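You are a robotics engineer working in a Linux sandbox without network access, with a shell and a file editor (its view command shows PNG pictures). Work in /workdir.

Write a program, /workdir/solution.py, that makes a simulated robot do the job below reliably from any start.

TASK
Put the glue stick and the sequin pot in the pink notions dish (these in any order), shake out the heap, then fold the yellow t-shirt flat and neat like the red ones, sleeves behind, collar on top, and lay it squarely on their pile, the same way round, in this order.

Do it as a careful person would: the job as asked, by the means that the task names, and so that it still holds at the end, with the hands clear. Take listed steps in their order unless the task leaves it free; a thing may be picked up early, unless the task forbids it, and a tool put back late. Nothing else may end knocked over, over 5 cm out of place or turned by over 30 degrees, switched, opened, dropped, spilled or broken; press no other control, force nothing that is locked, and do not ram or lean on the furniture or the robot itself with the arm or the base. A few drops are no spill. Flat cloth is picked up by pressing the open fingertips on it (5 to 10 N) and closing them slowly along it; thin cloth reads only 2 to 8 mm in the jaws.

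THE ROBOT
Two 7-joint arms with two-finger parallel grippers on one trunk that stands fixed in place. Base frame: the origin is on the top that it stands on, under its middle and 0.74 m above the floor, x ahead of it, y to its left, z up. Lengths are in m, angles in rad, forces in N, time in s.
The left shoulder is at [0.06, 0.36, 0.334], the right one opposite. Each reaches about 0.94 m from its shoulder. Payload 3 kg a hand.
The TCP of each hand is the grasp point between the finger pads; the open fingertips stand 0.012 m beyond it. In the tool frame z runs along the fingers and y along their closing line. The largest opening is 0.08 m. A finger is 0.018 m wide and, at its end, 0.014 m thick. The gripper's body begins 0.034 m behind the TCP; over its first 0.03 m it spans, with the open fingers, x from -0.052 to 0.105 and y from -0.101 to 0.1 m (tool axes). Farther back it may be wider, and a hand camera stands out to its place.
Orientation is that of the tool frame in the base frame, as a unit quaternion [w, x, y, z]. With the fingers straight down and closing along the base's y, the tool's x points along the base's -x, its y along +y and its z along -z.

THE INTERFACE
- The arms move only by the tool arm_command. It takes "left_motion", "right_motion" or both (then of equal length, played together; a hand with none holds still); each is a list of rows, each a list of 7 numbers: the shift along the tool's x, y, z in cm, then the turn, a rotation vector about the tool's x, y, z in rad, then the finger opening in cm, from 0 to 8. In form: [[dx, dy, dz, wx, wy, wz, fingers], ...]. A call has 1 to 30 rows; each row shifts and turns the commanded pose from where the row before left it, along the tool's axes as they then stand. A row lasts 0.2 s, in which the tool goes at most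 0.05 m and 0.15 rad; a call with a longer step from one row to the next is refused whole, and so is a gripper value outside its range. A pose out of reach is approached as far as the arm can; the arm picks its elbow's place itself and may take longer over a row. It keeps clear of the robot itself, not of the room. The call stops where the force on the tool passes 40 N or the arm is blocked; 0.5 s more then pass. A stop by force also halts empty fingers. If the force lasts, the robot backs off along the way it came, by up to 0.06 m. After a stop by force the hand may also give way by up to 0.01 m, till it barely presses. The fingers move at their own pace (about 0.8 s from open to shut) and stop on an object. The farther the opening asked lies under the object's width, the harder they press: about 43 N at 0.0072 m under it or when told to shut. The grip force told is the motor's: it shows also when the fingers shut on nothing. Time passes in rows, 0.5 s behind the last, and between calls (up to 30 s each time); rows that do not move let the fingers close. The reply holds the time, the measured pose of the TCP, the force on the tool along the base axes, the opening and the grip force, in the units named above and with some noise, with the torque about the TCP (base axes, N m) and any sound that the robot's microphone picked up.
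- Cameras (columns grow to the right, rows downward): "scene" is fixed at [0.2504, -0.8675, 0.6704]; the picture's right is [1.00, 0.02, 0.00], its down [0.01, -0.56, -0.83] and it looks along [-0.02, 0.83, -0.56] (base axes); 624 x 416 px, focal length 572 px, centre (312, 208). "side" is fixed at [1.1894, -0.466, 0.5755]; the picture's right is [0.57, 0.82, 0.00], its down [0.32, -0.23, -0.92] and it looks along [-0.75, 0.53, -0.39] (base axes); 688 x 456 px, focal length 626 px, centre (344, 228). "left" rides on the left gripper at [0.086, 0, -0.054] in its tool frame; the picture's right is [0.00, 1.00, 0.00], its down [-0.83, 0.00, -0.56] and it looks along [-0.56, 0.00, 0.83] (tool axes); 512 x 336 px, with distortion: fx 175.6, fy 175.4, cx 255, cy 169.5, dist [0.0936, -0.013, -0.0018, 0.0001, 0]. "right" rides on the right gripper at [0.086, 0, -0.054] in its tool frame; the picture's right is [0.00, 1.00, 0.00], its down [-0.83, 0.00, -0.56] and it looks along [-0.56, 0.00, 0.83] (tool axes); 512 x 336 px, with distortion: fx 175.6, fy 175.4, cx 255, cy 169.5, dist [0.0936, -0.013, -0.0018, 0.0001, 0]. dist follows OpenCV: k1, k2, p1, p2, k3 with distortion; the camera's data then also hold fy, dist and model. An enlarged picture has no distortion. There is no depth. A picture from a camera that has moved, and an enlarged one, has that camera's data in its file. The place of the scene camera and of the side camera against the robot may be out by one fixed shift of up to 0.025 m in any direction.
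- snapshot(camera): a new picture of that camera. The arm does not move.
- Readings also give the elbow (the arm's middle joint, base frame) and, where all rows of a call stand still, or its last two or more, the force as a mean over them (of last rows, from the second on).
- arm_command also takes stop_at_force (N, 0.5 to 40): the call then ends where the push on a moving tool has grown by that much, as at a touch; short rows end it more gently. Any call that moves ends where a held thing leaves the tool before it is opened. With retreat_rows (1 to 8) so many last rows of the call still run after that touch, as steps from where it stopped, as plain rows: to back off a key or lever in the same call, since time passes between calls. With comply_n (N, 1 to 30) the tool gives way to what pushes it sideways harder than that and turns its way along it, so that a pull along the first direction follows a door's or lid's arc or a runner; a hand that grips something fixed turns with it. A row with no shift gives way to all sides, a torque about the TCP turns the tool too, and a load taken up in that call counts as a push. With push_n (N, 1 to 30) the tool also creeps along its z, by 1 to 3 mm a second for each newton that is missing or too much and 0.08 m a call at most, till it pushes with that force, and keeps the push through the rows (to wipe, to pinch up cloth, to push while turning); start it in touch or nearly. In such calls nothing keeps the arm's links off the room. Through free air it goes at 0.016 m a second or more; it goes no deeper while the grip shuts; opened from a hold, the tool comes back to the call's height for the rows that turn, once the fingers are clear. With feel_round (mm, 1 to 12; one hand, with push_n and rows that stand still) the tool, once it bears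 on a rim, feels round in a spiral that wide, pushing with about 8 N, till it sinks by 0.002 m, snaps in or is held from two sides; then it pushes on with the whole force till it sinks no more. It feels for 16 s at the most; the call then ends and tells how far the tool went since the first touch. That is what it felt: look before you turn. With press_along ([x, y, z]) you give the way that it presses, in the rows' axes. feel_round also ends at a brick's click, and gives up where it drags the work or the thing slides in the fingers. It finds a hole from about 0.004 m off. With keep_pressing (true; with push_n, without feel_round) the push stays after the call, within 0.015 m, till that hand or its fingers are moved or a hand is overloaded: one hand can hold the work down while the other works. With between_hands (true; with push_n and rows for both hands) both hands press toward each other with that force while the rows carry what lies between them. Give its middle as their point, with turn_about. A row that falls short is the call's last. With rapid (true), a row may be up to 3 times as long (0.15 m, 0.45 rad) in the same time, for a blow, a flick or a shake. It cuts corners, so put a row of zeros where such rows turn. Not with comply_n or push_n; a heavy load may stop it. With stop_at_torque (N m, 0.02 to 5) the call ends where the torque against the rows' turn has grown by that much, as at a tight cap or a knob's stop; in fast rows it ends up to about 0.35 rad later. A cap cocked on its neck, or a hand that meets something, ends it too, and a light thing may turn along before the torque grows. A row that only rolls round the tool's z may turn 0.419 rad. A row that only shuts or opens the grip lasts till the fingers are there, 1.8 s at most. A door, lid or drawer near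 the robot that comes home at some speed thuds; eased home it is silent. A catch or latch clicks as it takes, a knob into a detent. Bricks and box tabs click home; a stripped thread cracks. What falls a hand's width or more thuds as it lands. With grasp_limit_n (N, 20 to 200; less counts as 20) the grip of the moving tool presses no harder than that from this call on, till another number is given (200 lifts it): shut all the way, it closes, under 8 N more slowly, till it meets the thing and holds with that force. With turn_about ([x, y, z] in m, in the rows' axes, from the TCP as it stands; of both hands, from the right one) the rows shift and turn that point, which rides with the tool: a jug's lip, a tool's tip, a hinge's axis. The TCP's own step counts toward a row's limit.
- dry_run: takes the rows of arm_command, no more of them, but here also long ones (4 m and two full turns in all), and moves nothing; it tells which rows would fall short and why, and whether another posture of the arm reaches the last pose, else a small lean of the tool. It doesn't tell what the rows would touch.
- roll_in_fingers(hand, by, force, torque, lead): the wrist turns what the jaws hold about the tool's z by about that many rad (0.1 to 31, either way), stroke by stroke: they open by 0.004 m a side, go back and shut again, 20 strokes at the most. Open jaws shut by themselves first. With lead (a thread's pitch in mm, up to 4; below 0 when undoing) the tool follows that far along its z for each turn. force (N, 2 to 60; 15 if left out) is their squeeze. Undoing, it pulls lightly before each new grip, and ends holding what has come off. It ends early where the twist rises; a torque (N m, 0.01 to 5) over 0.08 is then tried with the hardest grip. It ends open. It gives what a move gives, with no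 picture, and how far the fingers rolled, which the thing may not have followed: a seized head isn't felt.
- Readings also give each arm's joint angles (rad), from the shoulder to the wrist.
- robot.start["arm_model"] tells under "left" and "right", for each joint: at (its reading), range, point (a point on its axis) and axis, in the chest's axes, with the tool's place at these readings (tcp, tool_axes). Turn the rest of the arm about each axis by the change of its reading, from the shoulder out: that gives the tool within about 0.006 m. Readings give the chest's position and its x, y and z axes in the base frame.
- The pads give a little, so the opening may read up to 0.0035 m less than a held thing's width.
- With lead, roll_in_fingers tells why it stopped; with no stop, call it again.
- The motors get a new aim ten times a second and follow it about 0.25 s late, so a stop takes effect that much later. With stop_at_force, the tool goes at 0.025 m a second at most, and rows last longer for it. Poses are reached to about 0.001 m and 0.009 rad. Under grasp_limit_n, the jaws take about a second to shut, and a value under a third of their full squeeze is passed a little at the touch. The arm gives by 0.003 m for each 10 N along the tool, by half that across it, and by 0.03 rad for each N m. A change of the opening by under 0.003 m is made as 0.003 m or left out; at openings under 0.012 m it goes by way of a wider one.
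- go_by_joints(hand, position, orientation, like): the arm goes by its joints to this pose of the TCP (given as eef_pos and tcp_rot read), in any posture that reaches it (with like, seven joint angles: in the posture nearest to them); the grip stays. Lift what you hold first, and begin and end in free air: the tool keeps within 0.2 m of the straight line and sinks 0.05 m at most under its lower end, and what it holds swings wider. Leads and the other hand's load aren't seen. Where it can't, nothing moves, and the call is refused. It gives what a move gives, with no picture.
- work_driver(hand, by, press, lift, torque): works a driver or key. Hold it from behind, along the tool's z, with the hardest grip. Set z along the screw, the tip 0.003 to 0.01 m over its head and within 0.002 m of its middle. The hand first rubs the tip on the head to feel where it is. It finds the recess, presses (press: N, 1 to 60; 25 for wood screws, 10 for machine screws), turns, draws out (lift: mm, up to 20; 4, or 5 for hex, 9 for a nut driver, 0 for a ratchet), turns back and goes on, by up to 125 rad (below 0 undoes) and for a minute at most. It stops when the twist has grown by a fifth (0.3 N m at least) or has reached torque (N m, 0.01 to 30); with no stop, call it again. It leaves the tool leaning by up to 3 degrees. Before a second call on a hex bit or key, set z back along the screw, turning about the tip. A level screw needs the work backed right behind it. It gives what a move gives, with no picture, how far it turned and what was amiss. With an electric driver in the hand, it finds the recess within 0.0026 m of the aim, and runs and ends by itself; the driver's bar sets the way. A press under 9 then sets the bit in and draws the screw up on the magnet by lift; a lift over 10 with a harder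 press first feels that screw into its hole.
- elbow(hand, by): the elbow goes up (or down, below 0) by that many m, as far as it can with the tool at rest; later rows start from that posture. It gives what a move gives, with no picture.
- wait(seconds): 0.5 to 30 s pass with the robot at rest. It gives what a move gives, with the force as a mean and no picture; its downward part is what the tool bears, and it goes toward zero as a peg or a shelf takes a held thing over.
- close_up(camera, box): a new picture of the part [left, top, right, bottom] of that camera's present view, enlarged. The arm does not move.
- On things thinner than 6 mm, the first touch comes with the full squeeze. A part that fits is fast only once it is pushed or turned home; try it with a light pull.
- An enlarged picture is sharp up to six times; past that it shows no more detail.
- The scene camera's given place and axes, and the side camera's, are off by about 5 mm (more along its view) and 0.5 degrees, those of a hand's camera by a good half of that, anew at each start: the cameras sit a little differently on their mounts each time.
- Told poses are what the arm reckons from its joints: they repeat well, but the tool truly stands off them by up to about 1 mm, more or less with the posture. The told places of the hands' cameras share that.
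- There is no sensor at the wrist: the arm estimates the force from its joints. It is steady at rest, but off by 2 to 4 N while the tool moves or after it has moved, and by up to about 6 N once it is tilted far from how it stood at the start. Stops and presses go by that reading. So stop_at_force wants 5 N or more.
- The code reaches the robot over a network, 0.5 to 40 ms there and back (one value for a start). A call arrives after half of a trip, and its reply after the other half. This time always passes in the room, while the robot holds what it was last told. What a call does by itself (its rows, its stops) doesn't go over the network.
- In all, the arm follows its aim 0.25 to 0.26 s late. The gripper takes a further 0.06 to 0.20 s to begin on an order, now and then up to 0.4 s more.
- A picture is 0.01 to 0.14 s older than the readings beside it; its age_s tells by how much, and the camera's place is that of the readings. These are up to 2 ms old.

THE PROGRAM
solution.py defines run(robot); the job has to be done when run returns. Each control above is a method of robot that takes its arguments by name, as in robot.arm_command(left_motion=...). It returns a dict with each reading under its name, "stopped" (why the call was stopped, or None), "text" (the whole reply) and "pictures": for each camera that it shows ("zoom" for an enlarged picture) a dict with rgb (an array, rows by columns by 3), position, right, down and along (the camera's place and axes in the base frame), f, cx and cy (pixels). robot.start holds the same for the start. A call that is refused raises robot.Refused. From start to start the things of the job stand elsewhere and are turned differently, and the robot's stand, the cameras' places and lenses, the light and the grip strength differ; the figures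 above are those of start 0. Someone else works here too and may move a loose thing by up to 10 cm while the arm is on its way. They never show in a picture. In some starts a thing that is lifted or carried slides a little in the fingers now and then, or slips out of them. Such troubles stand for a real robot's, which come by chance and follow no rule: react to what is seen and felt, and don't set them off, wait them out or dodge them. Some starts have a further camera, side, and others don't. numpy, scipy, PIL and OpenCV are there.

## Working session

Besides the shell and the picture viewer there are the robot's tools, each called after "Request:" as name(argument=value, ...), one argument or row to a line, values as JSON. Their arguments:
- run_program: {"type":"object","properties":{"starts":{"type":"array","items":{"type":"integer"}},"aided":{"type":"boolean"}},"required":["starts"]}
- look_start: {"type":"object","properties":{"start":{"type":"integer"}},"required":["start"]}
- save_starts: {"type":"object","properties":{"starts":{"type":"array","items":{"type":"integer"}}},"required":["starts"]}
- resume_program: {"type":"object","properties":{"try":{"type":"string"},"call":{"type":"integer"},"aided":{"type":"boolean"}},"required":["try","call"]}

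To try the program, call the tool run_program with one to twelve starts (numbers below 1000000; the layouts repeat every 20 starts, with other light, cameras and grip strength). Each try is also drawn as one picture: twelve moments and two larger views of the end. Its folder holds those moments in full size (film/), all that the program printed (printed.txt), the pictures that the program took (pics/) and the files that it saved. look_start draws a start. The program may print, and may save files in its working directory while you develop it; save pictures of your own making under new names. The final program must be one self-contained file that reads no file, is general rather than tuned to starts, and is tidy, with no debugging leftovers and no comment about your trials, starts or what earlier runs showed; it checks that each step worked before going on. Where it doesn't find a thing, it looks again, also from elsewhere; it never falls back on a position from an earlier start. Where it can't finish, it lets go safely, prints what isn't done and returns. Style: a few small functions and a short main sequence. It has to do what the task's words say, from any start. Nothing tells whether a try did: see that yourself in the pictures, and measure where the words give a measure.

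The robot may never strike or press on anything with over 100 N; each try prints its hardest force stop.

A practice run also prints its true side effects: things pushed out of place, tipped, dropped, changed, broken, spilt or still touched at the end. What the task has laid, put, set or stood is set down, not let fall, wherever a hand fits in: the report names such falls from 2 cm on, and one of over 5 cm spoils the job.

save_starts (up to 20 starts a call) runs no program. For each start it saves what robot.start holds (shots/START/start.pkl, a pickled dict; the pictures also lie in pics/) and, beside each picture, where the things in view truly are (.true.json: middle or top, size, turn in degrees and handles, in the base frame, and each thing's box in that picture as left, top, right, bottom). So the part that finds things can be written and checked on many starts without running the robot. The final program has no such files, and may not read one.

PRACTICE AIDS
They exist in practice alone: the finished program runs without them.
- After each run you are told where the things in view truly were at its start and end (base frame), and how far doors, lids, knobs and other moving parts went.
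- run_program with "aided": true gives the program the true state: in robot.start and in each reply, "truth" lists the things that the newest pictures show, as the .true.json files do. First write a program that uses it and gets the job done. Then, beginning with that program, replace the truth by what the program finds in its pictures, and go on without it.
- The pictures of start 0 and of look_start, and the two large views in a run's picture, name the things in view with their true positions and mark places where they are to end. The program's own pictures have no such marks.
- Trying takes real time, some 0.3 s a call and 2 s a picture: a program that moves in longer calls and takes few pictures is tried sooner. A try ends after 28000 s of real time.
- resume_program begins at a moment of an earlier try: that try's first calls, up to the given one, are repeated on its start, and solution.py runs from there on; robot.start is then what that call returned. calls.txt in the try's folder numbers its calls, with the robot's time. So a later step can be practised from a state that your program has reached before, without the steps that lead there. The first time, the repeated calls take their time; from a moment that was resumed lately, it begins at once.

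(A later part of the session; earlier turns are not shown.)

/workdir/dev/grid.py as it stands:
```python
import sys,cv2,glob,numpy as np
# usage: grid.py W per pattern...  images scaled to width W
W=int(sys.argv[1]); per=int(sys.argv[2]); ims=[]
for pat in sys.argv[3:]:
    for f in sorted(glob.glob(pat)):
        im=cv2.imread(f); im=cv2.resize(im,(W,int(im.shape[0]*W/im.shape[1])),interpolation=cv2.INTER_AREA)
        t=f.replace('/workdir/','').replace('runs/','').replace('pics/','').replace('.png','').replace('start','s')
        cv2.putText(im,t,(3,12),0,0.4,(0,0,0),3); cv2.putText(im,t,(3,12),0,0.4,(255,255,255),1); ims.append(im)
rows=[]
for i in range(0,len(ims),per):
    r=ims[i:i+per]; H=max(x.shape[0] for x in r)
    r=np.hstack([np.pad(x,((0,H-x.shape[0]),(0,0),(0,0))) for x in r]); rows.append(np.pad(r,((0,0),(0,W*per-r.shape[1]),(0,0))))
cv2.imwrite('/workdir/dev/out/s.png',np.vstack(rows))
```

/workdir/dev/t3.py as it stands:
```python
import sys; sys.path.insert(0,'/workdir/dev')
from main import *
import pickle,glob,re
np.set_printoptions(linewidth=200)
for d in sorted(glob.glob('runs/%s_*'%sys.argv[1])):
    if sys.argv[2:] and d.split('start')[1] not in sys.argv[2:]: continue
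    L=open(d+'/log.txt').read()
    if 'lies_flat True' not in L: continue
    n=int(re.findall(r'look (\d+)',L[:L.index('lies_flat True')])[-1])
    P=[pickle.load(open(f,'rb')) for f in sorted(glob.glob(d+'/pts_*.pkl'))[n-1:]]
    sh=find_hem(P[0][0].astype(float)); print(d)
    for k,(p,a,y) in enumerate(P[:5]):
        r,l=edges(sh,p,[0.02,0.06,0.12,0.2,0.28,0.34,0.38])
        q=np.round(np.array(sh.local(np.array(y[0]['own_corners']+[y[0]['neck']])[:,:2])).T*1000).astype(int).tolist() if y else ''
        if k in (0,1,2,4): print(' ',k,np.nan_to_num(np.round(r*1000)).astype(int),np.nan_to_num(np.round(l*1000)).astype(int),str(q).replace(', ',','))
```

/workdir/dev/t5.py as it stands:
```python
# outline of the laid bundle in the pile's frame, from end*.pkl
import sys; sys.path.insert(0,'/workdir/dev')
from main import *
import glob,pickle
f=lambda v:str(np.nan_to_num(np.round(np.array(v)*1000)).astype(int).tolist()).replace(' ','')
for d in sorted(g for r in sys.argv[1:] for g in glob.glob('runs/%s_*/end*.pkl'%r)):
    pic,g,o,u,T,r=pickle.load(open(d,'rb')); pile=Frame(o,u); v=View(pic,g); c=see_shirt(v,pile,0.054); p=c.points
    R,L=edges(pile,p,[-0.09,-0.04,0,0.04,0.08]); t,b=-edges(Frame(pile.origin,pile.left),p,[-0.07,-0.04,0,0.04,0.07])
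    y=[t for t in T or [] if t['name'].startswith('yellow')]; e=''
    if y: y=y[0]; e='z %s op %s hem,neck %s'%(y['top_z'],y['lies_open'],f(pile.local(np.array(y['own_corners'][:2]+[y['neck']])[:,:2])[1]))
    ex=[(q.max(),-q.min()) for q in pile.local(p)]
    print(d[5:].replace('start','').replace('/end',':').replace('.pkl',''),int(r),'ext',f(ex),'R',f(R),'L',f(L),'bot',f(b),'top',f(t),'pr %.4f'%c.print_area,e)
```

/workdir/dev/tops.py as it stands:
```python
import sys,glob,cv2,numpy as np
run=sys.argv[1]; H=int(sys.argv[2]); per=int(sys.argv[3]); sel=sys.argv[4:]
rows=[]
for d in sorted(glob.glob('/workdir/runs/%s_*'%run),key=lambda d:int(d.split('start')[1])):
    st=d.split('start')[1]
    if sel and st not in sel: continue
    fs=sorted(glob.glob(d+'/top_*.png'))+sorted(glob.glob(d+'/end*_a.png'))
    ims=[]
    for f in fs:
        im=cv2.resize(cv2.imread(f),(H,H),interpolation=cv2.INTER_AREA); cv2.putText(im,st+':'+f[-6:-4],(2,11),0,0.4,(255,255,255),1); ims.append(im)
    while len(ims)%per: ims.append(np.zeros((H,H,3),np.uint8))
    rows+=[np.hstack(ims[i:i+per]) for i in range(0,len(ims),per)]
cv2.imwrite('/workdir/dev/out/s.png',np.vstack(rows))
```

Request:
resume_program(
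  try="023_start109",
  call=156,
  aided=true,
)

```text
start 109: the program ran to its end; ended at 330 s after 21 calls; force stops 0; side effects: none; picture: runs/028_start109/film.png
truly, at the start (base frame, m): glue stick middle [0.545, -0.005, 0.036], turned 57.0 degrees; pink notions dish top [0.214, -0.211, 0.004], turned 57.0 degrees; sequin pot middle [0.818, 0.323, 0.015], turned 41.0 degrees; yellow t-shirt middle [0.642, 0.151, 0.032], its own corners (two of the hem, then the upper outer ends) [[0.701, 0.099, 0.001], [0.644, 0.143, 0.001], [0.676, 0.255, 0.001], [0.626, 0.058, 0.001]], the middle of its top edge [0.598, 0.226, 0.005], 21% lying open; quilting frame back left post lock middle [0.66, 1.046, 0.125], turned to -0.0 degrees (shut 0.0, open 80.0); quilting frame front left post lock middle [0.848, 0.871, 0.125], turned to -0.0 degrees (shut 0.0, open 80.0)
truly, at the end (base frame, m): glue stick middle [0.239, -0.216, 0.04], turned -29.0 degrees; pink notions dish top [0.214, -0.21, 0.004], turned 57.0 degrees; sequin pot middle [0.195, -0.181, 0.019], turned -79.0 degrees; yellow t-shirt middle [0.318, -0.032, 0.055], its own corners (two of the hem, then the upper outer ends) [[0.272, -0.005, 0.051], [0.308, 0.019, 0.054], [0.307, 0.028, 0.054], [0.27, 0.023, 0.046]], the middle of its top edge [0.272, 0.06, 0.044], 31% lying open; folded red t-shirt middle [0.326, -0.032, 0.031], turned 40.0 degrees; folded red t-shirt middle [0.336, -0.025, 0.01], turned 37.0 degrees; notions dish middle [0.214, -0.21, 0.014], turned 57.0 degrees
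truly, parts that move: quilting frame back left post lock turns from 0 (shut) to 80 (open) degrees: -0 at the start, -0 to -0 on the way, -0 at the end; quilting frame front left post lock turns from 0 (shut) to 80 (open) degrees: -0 at the start, -0 to -0 on the way, -0 at the end; brown carton back wall turns from 90 (shut) to 0 (open) degrees: 178 at the start, 178 to 178 on the way, 178 at the end; brown carton right bottom flap turns from 90 (shut) to 0 (open) degrees: -0 at the start, -0 to -0 on the way, -0 at the end; brown carton back bottom flap turns from 90 (shut) to 0 (open) degrees: 0 at the start, 0 to 0 on the way, 0 at the end; brown carton left wall turns from 90 (shut) to 0 (open) degrees: 2 at the start, 2 to 2 on the way, 2 at the end; brown carton front bottom flap turns from 90 (shut) to 0 (open) degrees: 0 at the start, 0 to 0 on the way, 0 at the end; brown carton left bottom flap turns from 90 (shut) to 0 (open) degrees: 0 at the start, 0 to 0 on the way, 0 at the end
```

```bash
cd /workdir; python3 dev/t5.py 028; grep '  ! ' runs/028_*/log.txt | cut -c1-200; python3 dev/grid.py 400 4 'runs/028_*/f?_*.png' 'runs/028_*/end1_scene.png'
```

```text
028_109:1 0 ext [[110,96],[132,105]] R [-84,-85,-89,-92,-91] L [107,108,108,108,107] bot [-104,-104,-103,-101,-100] top [132,120,114,123,121] pr 0.0063 z 0.078 op 0.31 hem,neck [54,49,104]
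```

View /workdir/dev/out/s.png

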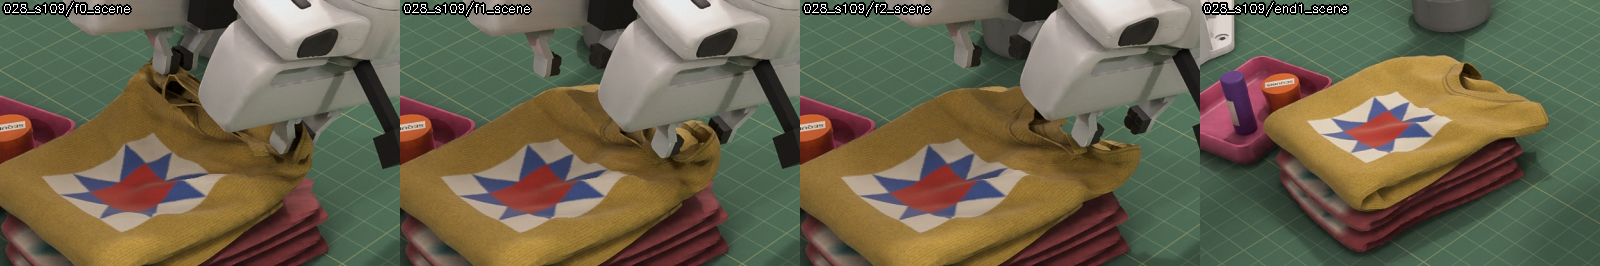

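```bash
cd /workdir && python3 dev/t3.py 023 | grep -v '^  [012]' | cut -c1-150; sed -n 133,150p runs/023_start78/log.txt | cut -c1-170; grep -c 'hang_by' runs/023_*/log.txt | tr '\n' ' '; grep -h 'draw_nearer at' runs/023_*/log.txt; python3 dev/tops.py 023 160 12 63 66 78
```

```text
runs/023_start109
  4 [ -98 -102 -106 -107 -106 -106  -97] [84 87 89 87 85 89 95] [[-28,10],[25,9],[-19,318],[-8,351],[9,423]]
runs/023_start117
  4 [-85 -87 -90 -92 -95 -96 -99] [ 91  95  97  99 100  97 100] [[-18,3],[34,8],[-18,326],[21,330],[-2,421]]
runs/023_start121
  4 [ -93  -97  -99 -103 -102 -107 -107] [91 95 95 90 88 84 83] [[-23,12],[30,8],[-30,325],[-6,369],[-6,424]]
runs/023_start62
  4 [-74 -78 -82 -83 -85 -88 -88] [94 93 91 92 93 97 97] [[-27,15],[30,-1],[-28,330],[34,323],[0,420]]
runs/023_start63
  4 [-96 -95 -92 -92 -96 -96 -97] [ 92  96  99 101  97  91  91] [[-41,6],[35,-5],[16,316],[35,323],[8,423]]
runs/023_start66
  4 [-75 -79 -82 -83 -85 -87 -88] [89 92 92 89 89 91 90] [[-23,4],[53,6],[-43,331],[21,332],[1,425]]
runs/023_start78
  4 [-84 -87 -88 -88 -89 -94 -93] [85 88 89 85 90 89 88] [[-26,2],[66,4],[-33,313],[33,329],[6,420]]
runs/023_start81
  4 [ -89  -91  -93  -94  -95  -98 -101] [91 87 84 86 88 88 86] [[-18,4],[47,5],[-40,319],[22,337],[2,421]]
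runs/023_start87
  4 [ -93 -100 -104 -105 -102 -106 -100] [80 88 89 88 89 85 77] [[-28,7],[23,30],[-42,316],[-17,350],[-5,427]]
runs/023_start89
  4 [-86 -91 -92 -93 -95 -97 -98] [86 86 88 87 88 89 86] [[-11,5],[20,1],[-37,312],[42,329],[-7,419]]
   #120 n14 t219 l [0.406, 0.32, 0.47] g79.9 F[0, 0, 0] q[0.0, -0.5, 0.1, 2.1, 0.0, 1.8, -0.0]
look 7 at #121 print 0.0000
< find_hem F(0.211,0.325,1)
< lies_flat True
> fold_over at #121 ( [0.238, 0.186] [0.237, 0.269] [-0.019, 1.0] 0.045)
   #122 n13 t222 l [0.241, 0.188, 0.018] g30.3 F[-1, 0, -1] q[0.3, 0.2, 0.4, 2.9, 0.5, 0.3, 0.2]
   #123 n1 t223 l [0.24, 0.187, 0.017] g30.3 F[-1, 0, 1] q[0.3, 0.2, 0.4, 2.9, 0.5, 0.3, 0.2]
   #124 n1 t224 l [0.24, 0.187, 0.017] g30.0 F[1, 0, 10] q[0.3, 0.2, 0.4, 2.9, 0.5, 0.3, 0.2]
   #125 n1 t225 l [0.241, 0.187, 0.017] g3.3 F[3, 2, 13] q[0.3, 0.2, 0.4, 2.9, 0.5, 0.3, 0.2]
  ! #125 stopped in row 1 (left hand): the force on the tool passed its limit at 40 N (the readings are from after the stop); the commanded pose is now the measured one
  pinch True [3.3]
   #126 n7 t227 l [0.237, 0.268, 0.028] g3.3 F[1, -2, 0] q[0.3, 0.1, 0.1, 3.0, 0.5, 0.5, -0.1]
   #127 n1 t228 l [0.237, 0.268, 0.028] g20.4 F[1, 0, 1] q[0.3, 0.1, 0.1, 3.0, 0.5, 0.5, -0.1]
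   #128 n3 t232 l [0.236, 0.283, 0.128] g20.4 F[2, 1, 0] q[2.4, 1.0, -1.8, 3.0, 1.1, 1.5, -0.5]
< fold_over True
   #129 n9 t236 l [0.398, 0.332, 0.469] g79.5 F[0, 1, -1] q[2.1, 0.8, -2.4, 2.1, 0.4, 1.9, -0.5]
   #130 n0 t240 l [0.396, 0.332, 0.47] g79.5 F[0, 0, -1] q[0.1, -0.5, 0.0, 2.2, 0.0, 1.8, -0.0]
look 8 at #131 print 0.0000
runs/023_start104/log.txt:0 runs/023_start106/log.txt:0 runs/023_start109/log.txt:8 runs/023_start117/log.txt:8 runs/023_start121/log.txt:8 runs/023_start62/log.txt:16 runs/023_start63/log.txt:12 runs/023_start66/log.txt:12 runs/023_start78/log.txt:8 runs/023_start81/log.txt:16 runs/023_start87/log.txt:8 runs/023_start89/log.txt:8 > draw_nearer at #194 ( pts 0.088)
```

View /workdir/dev/out/s.png

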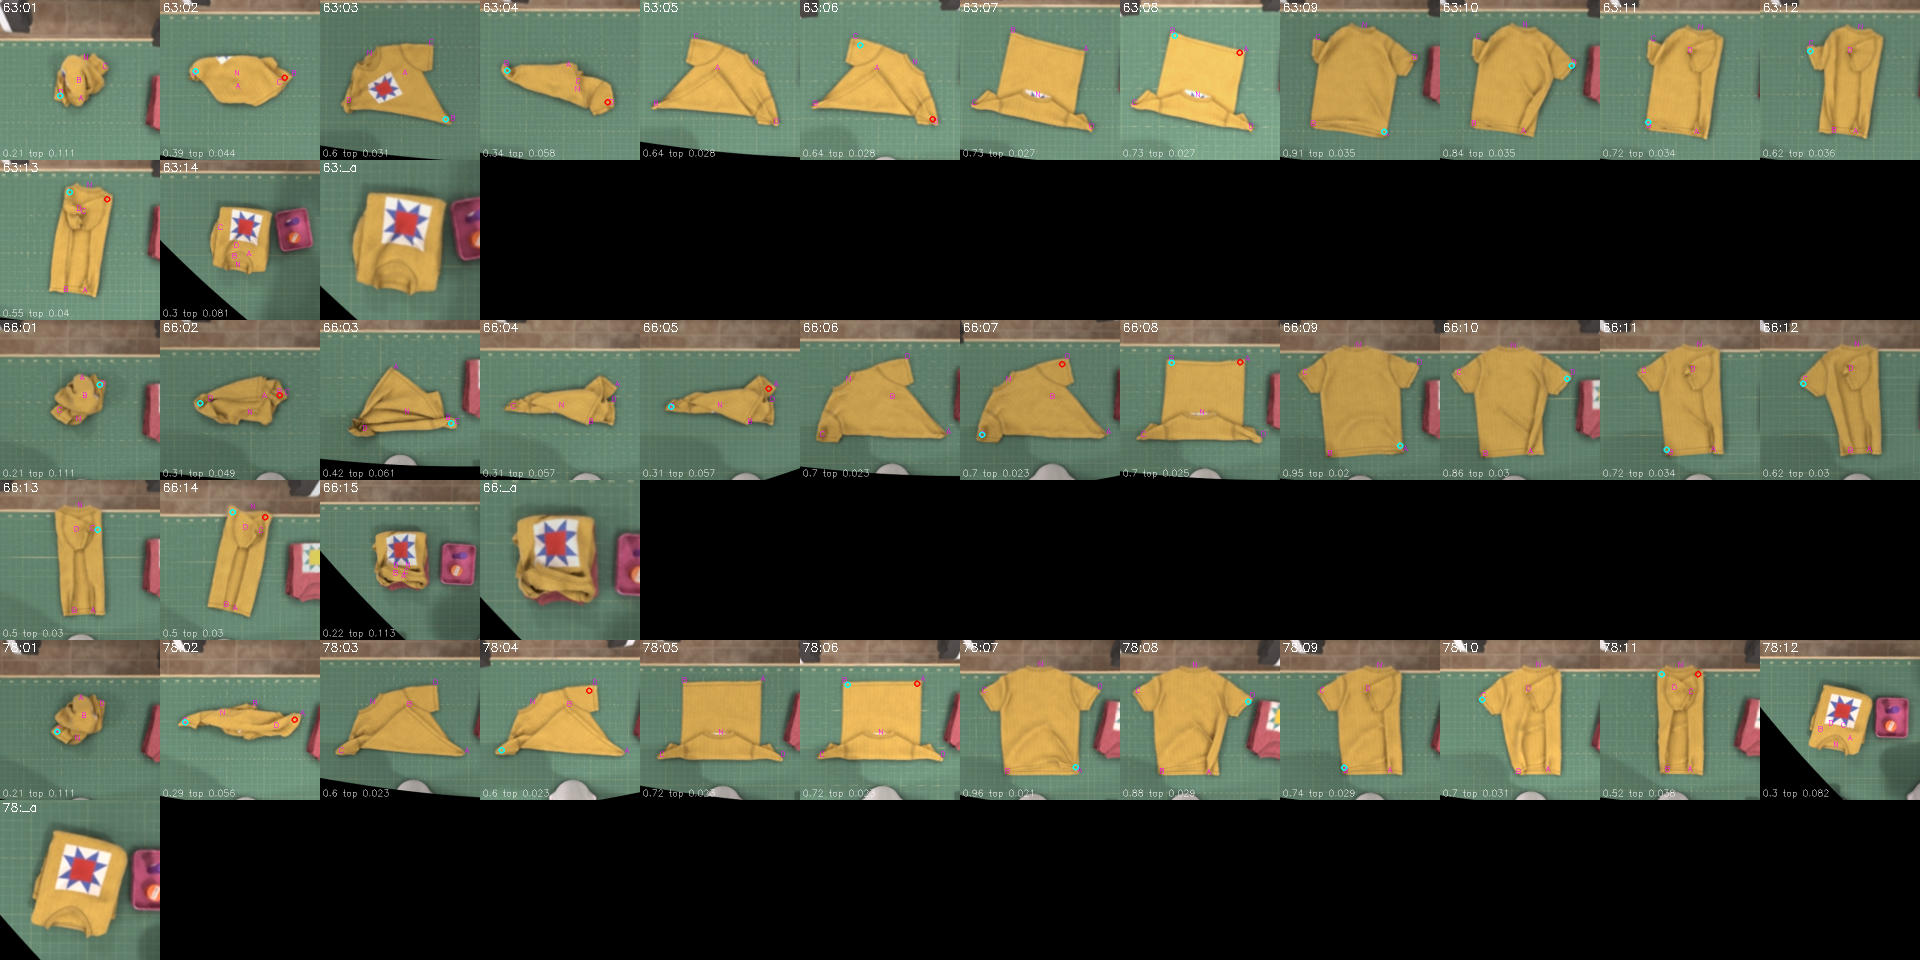

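```bash
cd /workdir && wc -l dev/main.py && sed -n 1,420p dev/main.py
```

```text
905 dev/main.py
"""Puts the sequin pot and the glue stick in the dish, shakes out the t-shirt, folds it and lays it on the pile.

The shirt is spread face down with its collar away from the robot and its sides are folded in. Both hands then
lift it by the shoulders and lay it on the pile, hem half first and chest on top.
"""
from collections import namedtuple

import cv2
import numpy as np
from scipy.spatial.transform import Rotation as Rot

LEFT, RIGHT = HANDS = ("left", "right")
SIDE = {LEFT: 1, RIGHT: -1}
SHOULDER = {LEFT: np.array([0.06, 0.36]), RIGHT: np.array([0.06, -0.36])}
SHOULDER_Z = 0.334
HAND_LENGTH, WRIST_OFFSET = 0.2104, 0.088
DOWN = Rot.from_quat([0, 1, 0, 0])
LEANS = np.array(sorted(np.arange(-0.9, 1.3, 0.005), key=abs))
TOUCH_Z = 0.0175
PARK = np.array([0.36, -0.5, 0.42])
SURVEY = np.array([(0.4, -0.05), (0.6, 0.4), (0.3, 0.3)])

MAT_RGB = np.array([98, 130, 109])
COLOURS = {  # hue from and to in degrees, least saturation
    "green": (90, 178, 0.12), "yellow": (31, 60, 0.45), "orange": (10, 28, 0.5), "red": (-12.5, 8, 0.33),
    "pink": (-35, -12.5, 0.35), "purple": (-105, -62, 0.25)}

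Notion = namedtuple("Notion", "name colour width height grip_z seat")
POT = Notion("sequin pot", "orange", 0.042, 0.030, 0.023, -0.026)
GLUE = Notion("glue stick", "purple", 0.025, 0.072, 0.052, 0.030)
DISH_FLOOR, DISH_RIM = 0.004, 0.028
PILE_TOP, PILE_HALF = 0.042, np.array([0.095, 0.115])
MOST_LIFTS, MOST_FOLDS = 24, 4
INSET, DEPTH, OPENING, STRETCH, SLEEVE_DROP = 0.018, 0.024, 5, 0.002, 0.015
SHIRT_OUTLINE = [(0.05, 0), (0.16, 0), (0.19, 0.1), (0.05, 0.2), (0.19, 0.19), (0.21, 0.25), (0.245, 0.32), (0.06, 0.39)]
SHIRT_LENGTH, HEM_HALF, FOLD_HALF, HOLD_HALF = 0.42, 0.157, 0.095, 0.066


class Unfinished(Exception):
    """A step could not be done."""


# ---------------------------------------------------------------- geometry

def vec(*parts):
    return np.hstack(parts).astype(float)


def unit(v):
    return np.asarray(v, float) / max(np.linalg.norm(v), 1e-9)


def dist(a, b):
    return np.linalg.norm(np.subtract(a, b), axis=-1)


def normal(d):
    return vec(-d[1], d[0])


def angle(d):
    return float(np.arctan2(d[1], d[0]))


def heading(a):
    return vec(np.cos(a), np.sin(a))


def near_angle(a, to, period=2 * np.pi):
    return to + (a - to + period / 2) % period - period / 2


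def farthest(points, direction):
    """The middle of the points that lie farthest in a direction."""
    reach = points @ unit(direction)
    tip = points[np.argmax(reach)]
    return points[(reach > reach.max() - 0.003) & (dist(points, tip) < 0.02)].mean(0)


class Frame:
    """Axes on the table: `up` runs along a thing, `left` across it."""

    def __init__(self, origin, up):
        self.origin, self.up = np.asarray(origin, float), unit(up)
        self.left = normal(self.up)

    def at(self, left, up):
        return self.origin + left * self.left + up * self.up

    def local(self, points):
        return (points - self.origin) @ self.left, (points - self.origin) @ self.up


def box_around(points):
    """The frame of the least rectangle round the points, `up` along its length, and its width and length."""
    centre, size, turn = cv2.minAreaRect((points * 1000).astype(np.float32))
    up = heading(np.radians(turn + (90 if size[1] > size[0] else 0)))
    return Frame(np.array(centre) / 1000, up), min(size) / 1000, max(size) / 1000


def depth_inside(corners, points):
    """How far points lie inside a convex polygon whose corners run anticlockwise; below 0 is outside."""
    inward = [normal(unit(b - a)) for a, b in zip(corners, np.roll(corners, -1, 0))]
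    return np.min([(points - a) @ n for a, n in zip(corners, inward)], axis=0)


def hull(points):
    return cv2.convexHull(points.astype(np.float32))[:, 0].astype(float)


# ---------------------------------------------------------------- arm poses
# A pose is a place, a yaw and a tilt: the way that the fingers lean from straight down, times the angle.

def azimuth(hand, p):
    return angle(p[:2] - SHOULDER[hand])


def in_reach(hand, p, tilts):
    """For each tilt, whether the wrist stays well within the arm's range."""
    lean = np.linalg.norm(tilts, axis=1, keepdims=True)
    along = np.c_[tilts * np.sinc(lean / np.pi), -np.cos(lean)]
    back = vec(SHOULDER[hand], SHOULDER_Z) - p + HAND_LENGTH * along
    axial = (back * along).sum(1)
    span = np.hypot(np.linalg.norm(np.cross(back, along), axis=1) - WRIST_OFFSET, axial)
    return (span > 0.245) & (span < 0.703) & (np.linalg.norm(back[:, :2], axis=1) > 0.19)


def least_lean(hand, p, way):
    fits = in_reach(hand, p, np.outer(LEANS, way))
    return float(LEANS[np.argmax(fits)]) if fits.any() else None


def tilt_at(hand, p):
    """The least tilt toward or away from the shoulder with which the hand gets to p."""
    outward = heading(azimuth(hand, p))
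    lean = least_lean(hand, p, outward)
    if lean is None:
        lean = 1.17 + p[2] - SHOULDER_Z if dist(p[:2], SHOULDER[hand]) > 0.4 else LEANS.min()
    return outward * lean


def tool_rotation(yaw, tilt):
    return Rot.from_rotvec([tilt[1], -tilt[0], 0]) * Rot.from_euler("z", yaw) * DOWN


def usable_yaw(hand, p, yaw):
    return near_angle(yaw, azimuth(hand, p) - 0.8 * SIDE[hand])


def grasp_pose(hand, p, yaw, either_way=True):
    """The yaw nearest to the given one, and a tilt about the closing line only, that reach p; or None."""
    for turn in sorted(np.arange(-1.5, 1.6, 0.15) if either_way else np.arange(-0.6, 0.7, 0.15), key=abs):
        way = heading(yaw + turn)
        lean = least_lean(hand, p, way)
        if lean is None:
            continue
        if not either_way:
            if -0.8 < lean < 0.5:
                return usable_yaw(hand, p, yaw + turn), way * lean
        elif abs(lean) < 0.45:
            return near_angle(yaw + turn, azimuth(hand, p) - 0.4 * SIDE[hand], np.pi), way * lean
        elif abs(lean) < 0.95 and abs(way @ heading(azimuth(hand, p))) > 0.93:
            return usable_yaw(hand, p, angle(-way * lean)), way * lean  # the camera on the upper side
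    return None


def pair(centre, across, half, z, splay=0.0):
    """Way points for two hands on either side of a centre, cameras outward; the left leans so the wrists are splayed."""
    points = {}
    for hand in (RIGHT, LEFT):
        p, inward = vec(centre + across * half * SIDE[hand], z), -across * SIDE[hand]
        tilt = tilt_at(hand, p)
        if splay and hand == LEFT:
            tilt = tilt + inward * max(0, max(0.1, splay - points[RIGHT][2] @ across) - tilt @ inward)
        points[hand] = (p, usable_yaw(hand, p, angle(inward)), tilt)
    return points


def together(*steps):
    return {hand: [step[hand] for step in steps] for hand in steps[0]}


def leg_rows(start, goal, step, turn):
    """Rows of one straight leg for each hand, none longer than step or turning farther than turn."""
    def sample(hand, shares):
        states = start[hand] + np.outer(shares, goal[hand] - start[hand])
        turns = Rot.concatenate([tool_rotation(s[3], tilt_at(hand, s[:3]) + s[4:]) for s in states])
        back = turns[:-1].inv()
        return np.c_[100 * back.apply(np.diff(states[:, :3], axis=0)), (back * turns[1:]).as_rotvec()]

    def load(rows):
        return np.maximum(np.linalg.norm(rows[:, :3], axis=1) / (100 * step), np.linalg.norm(rows[:, 3:], axis=1) / turn)

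    shares = np.linspace(0, 1, 25)
    total = np.r_[0, np.cumsum(np.max([load(sample(hand, shares)) for hand in start], axis=0) + 1e-6)]
    for count in range(int(np.ceil(total[-1])), 200):
        rows = {hand: sample(hand, np.interp(np.linspace(0, total[-1], count + 1), total, shares)) for hand in start}
        if all(load(r).max() < 1.03 for r in rows.values()):
            return {hand: r.tolist() for hand, r in rows.items()}
    raise Unfinished("a move is out of reach")


# ---------------------------------------------------------------- pictures

class View:
    """A hand camera's picture, white-balanced and redrawn as if the camera had looked straight down."""
    SIZE, SCALE = 720, 260

    def __init__(self, picture, gains):
        self.foot, self.height = np.array(picture["position"][:2]), picture["position"][2]
        slopes = (np.indices((self.SIZE, self.SIZE)).transpose(1, 2, 0) - self.SIZE / 2) / self.SCALE
        rays = np.dstack([slopes, -np.ones(slopes.shape[:2])])
        depth = np.maximum(rays @ picture["along"], 1e-3)
        x, y = rays @ picture["right"] / depth, rays @ picture["down"] / depth
        k1, k2, p1, p2, k3 = picture.get("dist", np.zeros(5))
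        r2 = np.minimum(x * x + y * y, 4)
        swell = 1 + k1 * r2 + k2 * r2 ** 2 + k3 * r2 ** 3
        u = (x * swell + 2 * p1 * x * y + p2 * (r2 + 2 * x * x)) * picture["f"] + picture["cx"]
        v = (y * swell + p1 * (r2 + 2 * y * y) + 2 * p2 * x * y) * picture.get("fy", picture["f"]) + picture["cy"]
        rgb = (picture["rgb"] * gains / 255).astype(np.float32)
        self.rgb = cv2.remap(rgb, np.where(r2 < 4, u, -9).astype(np.float32), v.astype(np.float32), cv2.INTER_LINEAR)
        self.hsv = cv2.cvtColor(cv2.GaussianBlur(self.rgb, (0, 0), 0.9), cv2.COLOR_RGB2HSV)

    def cell(self, z):
        return (self.height - z) / self.SCALE

    def blobs(self, colour, z, least, join=0.0, thin=0.003):
        """The filled patches of a colour with at least that area, largest first, as points at height z."""
        low, high, saturation = COLOURS[colour]
        hue = (self.hsv[..., 0] + 180) % 360 - 180
        mask = ((hue > low) & (hue < high) & (self.hsv[..., 1] > saturation) & (self.hsv[..., 2] > 0.1)).astype(np.uint8)
        for operation, size in ((cv2.MORPH_OPEN, thin), (cv2.MORPH_CLOSE, join)):
            width = int(size / self.cell(z) / 2) * 2 + 1
            mask = cv2.morphologyEx(mask, operation, cv2.getStructuringElement(cv2.MORPH_ELLIPSE, (width, width)))
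        found = []
        for outline in cv2.findContours(mask, cv2.RETR_EXTERNAL, cv2.CHAIN_APPROX_SIMPLE)[0]:
            if cv2.contourArea(outline) * self.cell(z) ** 2 > least:
                patch = cv2.drawContours(np.zeros_like(mask), [outline], 0, 1, -1)
                found.append(self.foot + (np.argwhere(patch) - self.SIZE / 2) * self.cell(z))
        return sorted(found, key=len, reverse=True)

    def white(self, points, z):
        """Those of the points that show white."""
        rows, columns = np.round((points - self.foot) / self.cell(z) + self.SIZE / 2).astype(int).T
        return points[(self.hsv[rows, columns, 1] < 0.25) & (self.hsv[rows, columns, 2] > 0.5)]


def white_balance(rgb):
    """Gains that give the cutting mat its own colour."""
    hue, saturation, _ = cv2.split(cv2.cvtColor(np.ascontiguousarray(rgb), cv2.COLOR_RGB2HSV))
    mat = (hue > 38) & (hue < 95) & (saturation > 25)
    return MAT_RGB / np.median(rgb[mat], axis=0) if mat.mean() > 0.05 else np.ones(3)


# ---------------------------------------------------------------- the robot

class Bot:
    """Moves the hands along way points and takes pictures with the left hand's camera."""

    def __init__(self, robot):
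        self.robot, self.now = robot, robot.start
        self.opening = {hand: 8.0 for hand in HANDS}
        self.gains = None

    def place(self, hand):
        return np.array(self.now[hand + "_eef_pos"])

    def gap(self, hand):
        return self.now[hand + "_finger_gap"]

    def holds_cloth(self, hands):
        return all(self.gap(hand) > 0.0007 for hand in hands)

    def yaw_and_tilt(self, hand):
        rotation = Rot.from_quat(np.roll(self.now[hand + "_tcp_rot"], -1))
        along = rotation.apply([0, 0, 1])
        tilt = unit(along[:2]) * np.arccos(np.clip(-along[2], -1, 1))
        yaw = -(tool_rotation(0, tilt).inv() * rotation).as_rotvec()[2]
        return usable_yaw(hand, self.place(hand), yaw), tilt

    def send(self, rows, **options):
        for first in range(0, len(next(iter(rows.values()))), 30):
            motions = {hand + "_motion": r[first:first + 30] for hand, r in rows.items()}
            self.now = self.robot.arm_command(**motions, **options)
            if self.now["stopped"]:
                return False
        return True

    def move(self, ways, step=0.048, rest=0, opening=None, **options):
        """Runs through each hand's list of (place, yaw, tilt). A yaw left out stays; a tilt left out is the least."""
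        state, rows = {}, {hand: [] for hand in ways}
        for hand in ways:
            yaw, tilt = self.yaw_and_tilt(hand)
            state[hand] = vec(self.place(hand), yaw, tilt - tilt_at(hand, self.place(hand)))
            self.opening[hand] = self.opening[hand] if opening is None else float(opening)
        for k in range(max(map(len, ways.values()))):
            goal = dict(state)
            for hand in (hand for hand in ways if k < len(ways[hand])):
                p, yaw, tilt = (*ways[hand][k], None, None)[:3]
                goal[hand] = vec(p, state[hand][3] if yaw is None else yaw, (0, 0) if tilt is None else tilt - tilt_at(hand, p))
            for hand, shifts in leg_rows(state, goal, step, 0.43 if options.get("rapid") else 0.145).items():
                rows[hand] += shifts
            state = goal
        return self.send({hand: [row + [self.opening[hand]] for row in rows[hand] + [[0] * 6] * rest] for hand in ways}, **options)

    def shift(self, hands, *offsets, **options):
        """Moves hands by offsets from where they are, turned as they are."""
        return self.move({h: [(self.place(h) + o, *self.yaw_and_tilt(h)) for o in offsets] for h in hands}, **options)

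    def grip(self, hands, opening, **options):
        self.opening.update({hand: float(opening) for hand in hands})
        self.send({hand: [[0] * 6 + [float(opening)]] for hand in hands}, **options)

    def let_go(self, hands, opening, brush=(0, 0)):
        """Opens the fingers and rises; a brush sideways on the way lays down what stood between them."""
        self.grip(hands, opening)
        self.shift(hands, vec(brush, 0.002), vec(brush, 0.09))

    def raised(self, hand, z):
        p = self.place(hand)
        return (vec(p[:2], max(p[2], z)), *self.yaw_and_tilt(hand))

    def travel(self, hand, p, yaw, tilt, opening=8):
        """Takes an empty hand through free air to a pose, and undoes any sideways drift of its elbow."""
        self.move({hand: [self.raised(hand, 0.16), (p, yaw, tilt)]}, opening=opening)
        joints = list(self.now[hand + "_joint angles"])
        if dist(self.place(hand), p) > 0.05 or (p[2] > 0.4 and abs(joints[2]) > 0.45):
            joints[0], joints[2], joints[4] = -SIDE[hand] * azimuth(hand, p), 0, 0
            orientation = np.roll(tool_rotation(yaw, tilt).as_quat(), 1)
            try:
                self.now = self.robot.go_by_joints(hand=hand, position=list(p), orientation=list(orientation), like=joints)
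            except self.robot.Refused:
                pass

    def park_right(self):
        if dist(self.place(RIGHT), PARK) > 0.05:
            self.travel(RIGHT, PARK, 0.3, vec(0, 0))

    def snap(self):
        picture = self.robot.snapshot(camera=LEFT)["pictures"][LEFT]
        if self.gains is None:
            self.gains = white_balance(picture["rgb"])
        return View(picture, self.gains)

    def look(self, centre, z=0.47, lead=-0.035, opening=8):
        """A view from above the centre, or from as near to it as the left arm gets."""
        self.park_right()
        outward = heading(azimuth(LEFT, centre))
        p, tilt = vec(SHOULDER[LEFT] + outward * max(dist(centre, SHOULDER[LEFT]) + lead, 0.3), z), -0.3 * outward
        while not in_reach(LEFT, p, tilt[None])[0] or dist(p[:2], SHOULDER[RIGHT]) < 0.29:
            p[:2] -= 0.01 * outward
        self.travel(LEFT, p, angle(outward), tilt, opening)
        return self.snap()

    def search(self, find, what, near=None, **options):
        """Looks near a place and then over the whole table till `find` makes something of a view."""
        stands = ([] if near is None else [(near, options)]) + [(centre, {"z": z}) for z in (0.5, 0.32) for centre in SURVEY]
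        for centre, how in stands:
            found = find(self.look(centre, **how))
            if found is not None:
                return found
        raise Unfinished("the %s is not to be seen" % what)


# ---------------------------------------------------------------- the table and what stands on it

def find_mat(bot):
    """The corners of the cutting mat, as far as the hand sees it."""
    patches = [view.blobs("green", 0, 0.1, thin=0.012)[:1] for view in (bot.look(centre, z=0.5) for centre in SURVEY)]
    if not any(patches):
        raise Unfinished("the table is not to be seen")
    corners = hull(np.vstack(sum(patches, [])))
    return cv2.approxPolyDP(corners.astype(np.float32), 0.008, True)[:, 0].astype(float)


def see_dish(view):
    """The dish's frame, with `left` pointing away from the right arm's foot."""
    for points in view.blobs("pink", DISH_RIM, 0.004, join=0.01):
        dish, width, length = box_around(points)
        if 0.105 < width < 0.14 and 0.135 < length < 0.17:
            return Frame(dish.origin, dish.up * np.sign(dish.left @ (dish.origin - SHOULDER[RIGHT])))
    return None


def see_pile(view):
    """The pile's frame, with `up` toward the collars: away from the print."""
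    for points in view.blobs("red", PILE_TOP - 0.006, 0.012, join=0.01):
        pile, width, length = box_around(points)
        stars = [star.mean(0) for star in view.blobs("yellow", PILE_TOP, 0.0004)]
        stars = [star for star in stars if dist(star, pile.origin) < 0.09]
        if 0.17 < width < 0.225 and 0.21 < length < 0.265 and stars:
            return Frame(pile.origin, pile.up * np.sign(pile.up @ (pile.origin - stars[0])))
    return None


def off_pile_by(pile, points):
    """How far points lie outside the pile's edges; below 0 is on it."""
    return (np.abs(pile.local(points)).T - PILE_HALF).max(-1)


def find_from_above(bot, see, what, near=None):
    """Finds a thing with a frame and measures it again with the camera right above it."""
    frame = bot.search(see, what, near, z=0.36, lead=0.066)
    if near is None or dist(frame.origin, near) > 0.03:
        frame = see(bot.look(frame.origin, z=0.36, lead=0.066)) or frame
    return frame


# ---------------------------------------------------------------- the notions

def see_notion(view, notion, mat):
    """The points that the thing covers at half its height."""
    for points in view.blobs(notion.colour, notion.height / 2, 0.00018, join=0.04, thin=0.004):
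        _, width, length = box_around(points)
        if 0.6 * notion.width < width < 2 * notion.width and length < 0.14 and depth_inside(mat, points.mean(0)) > 0:
            return points
    return None


def locate(bot, notion, mat, near):
```

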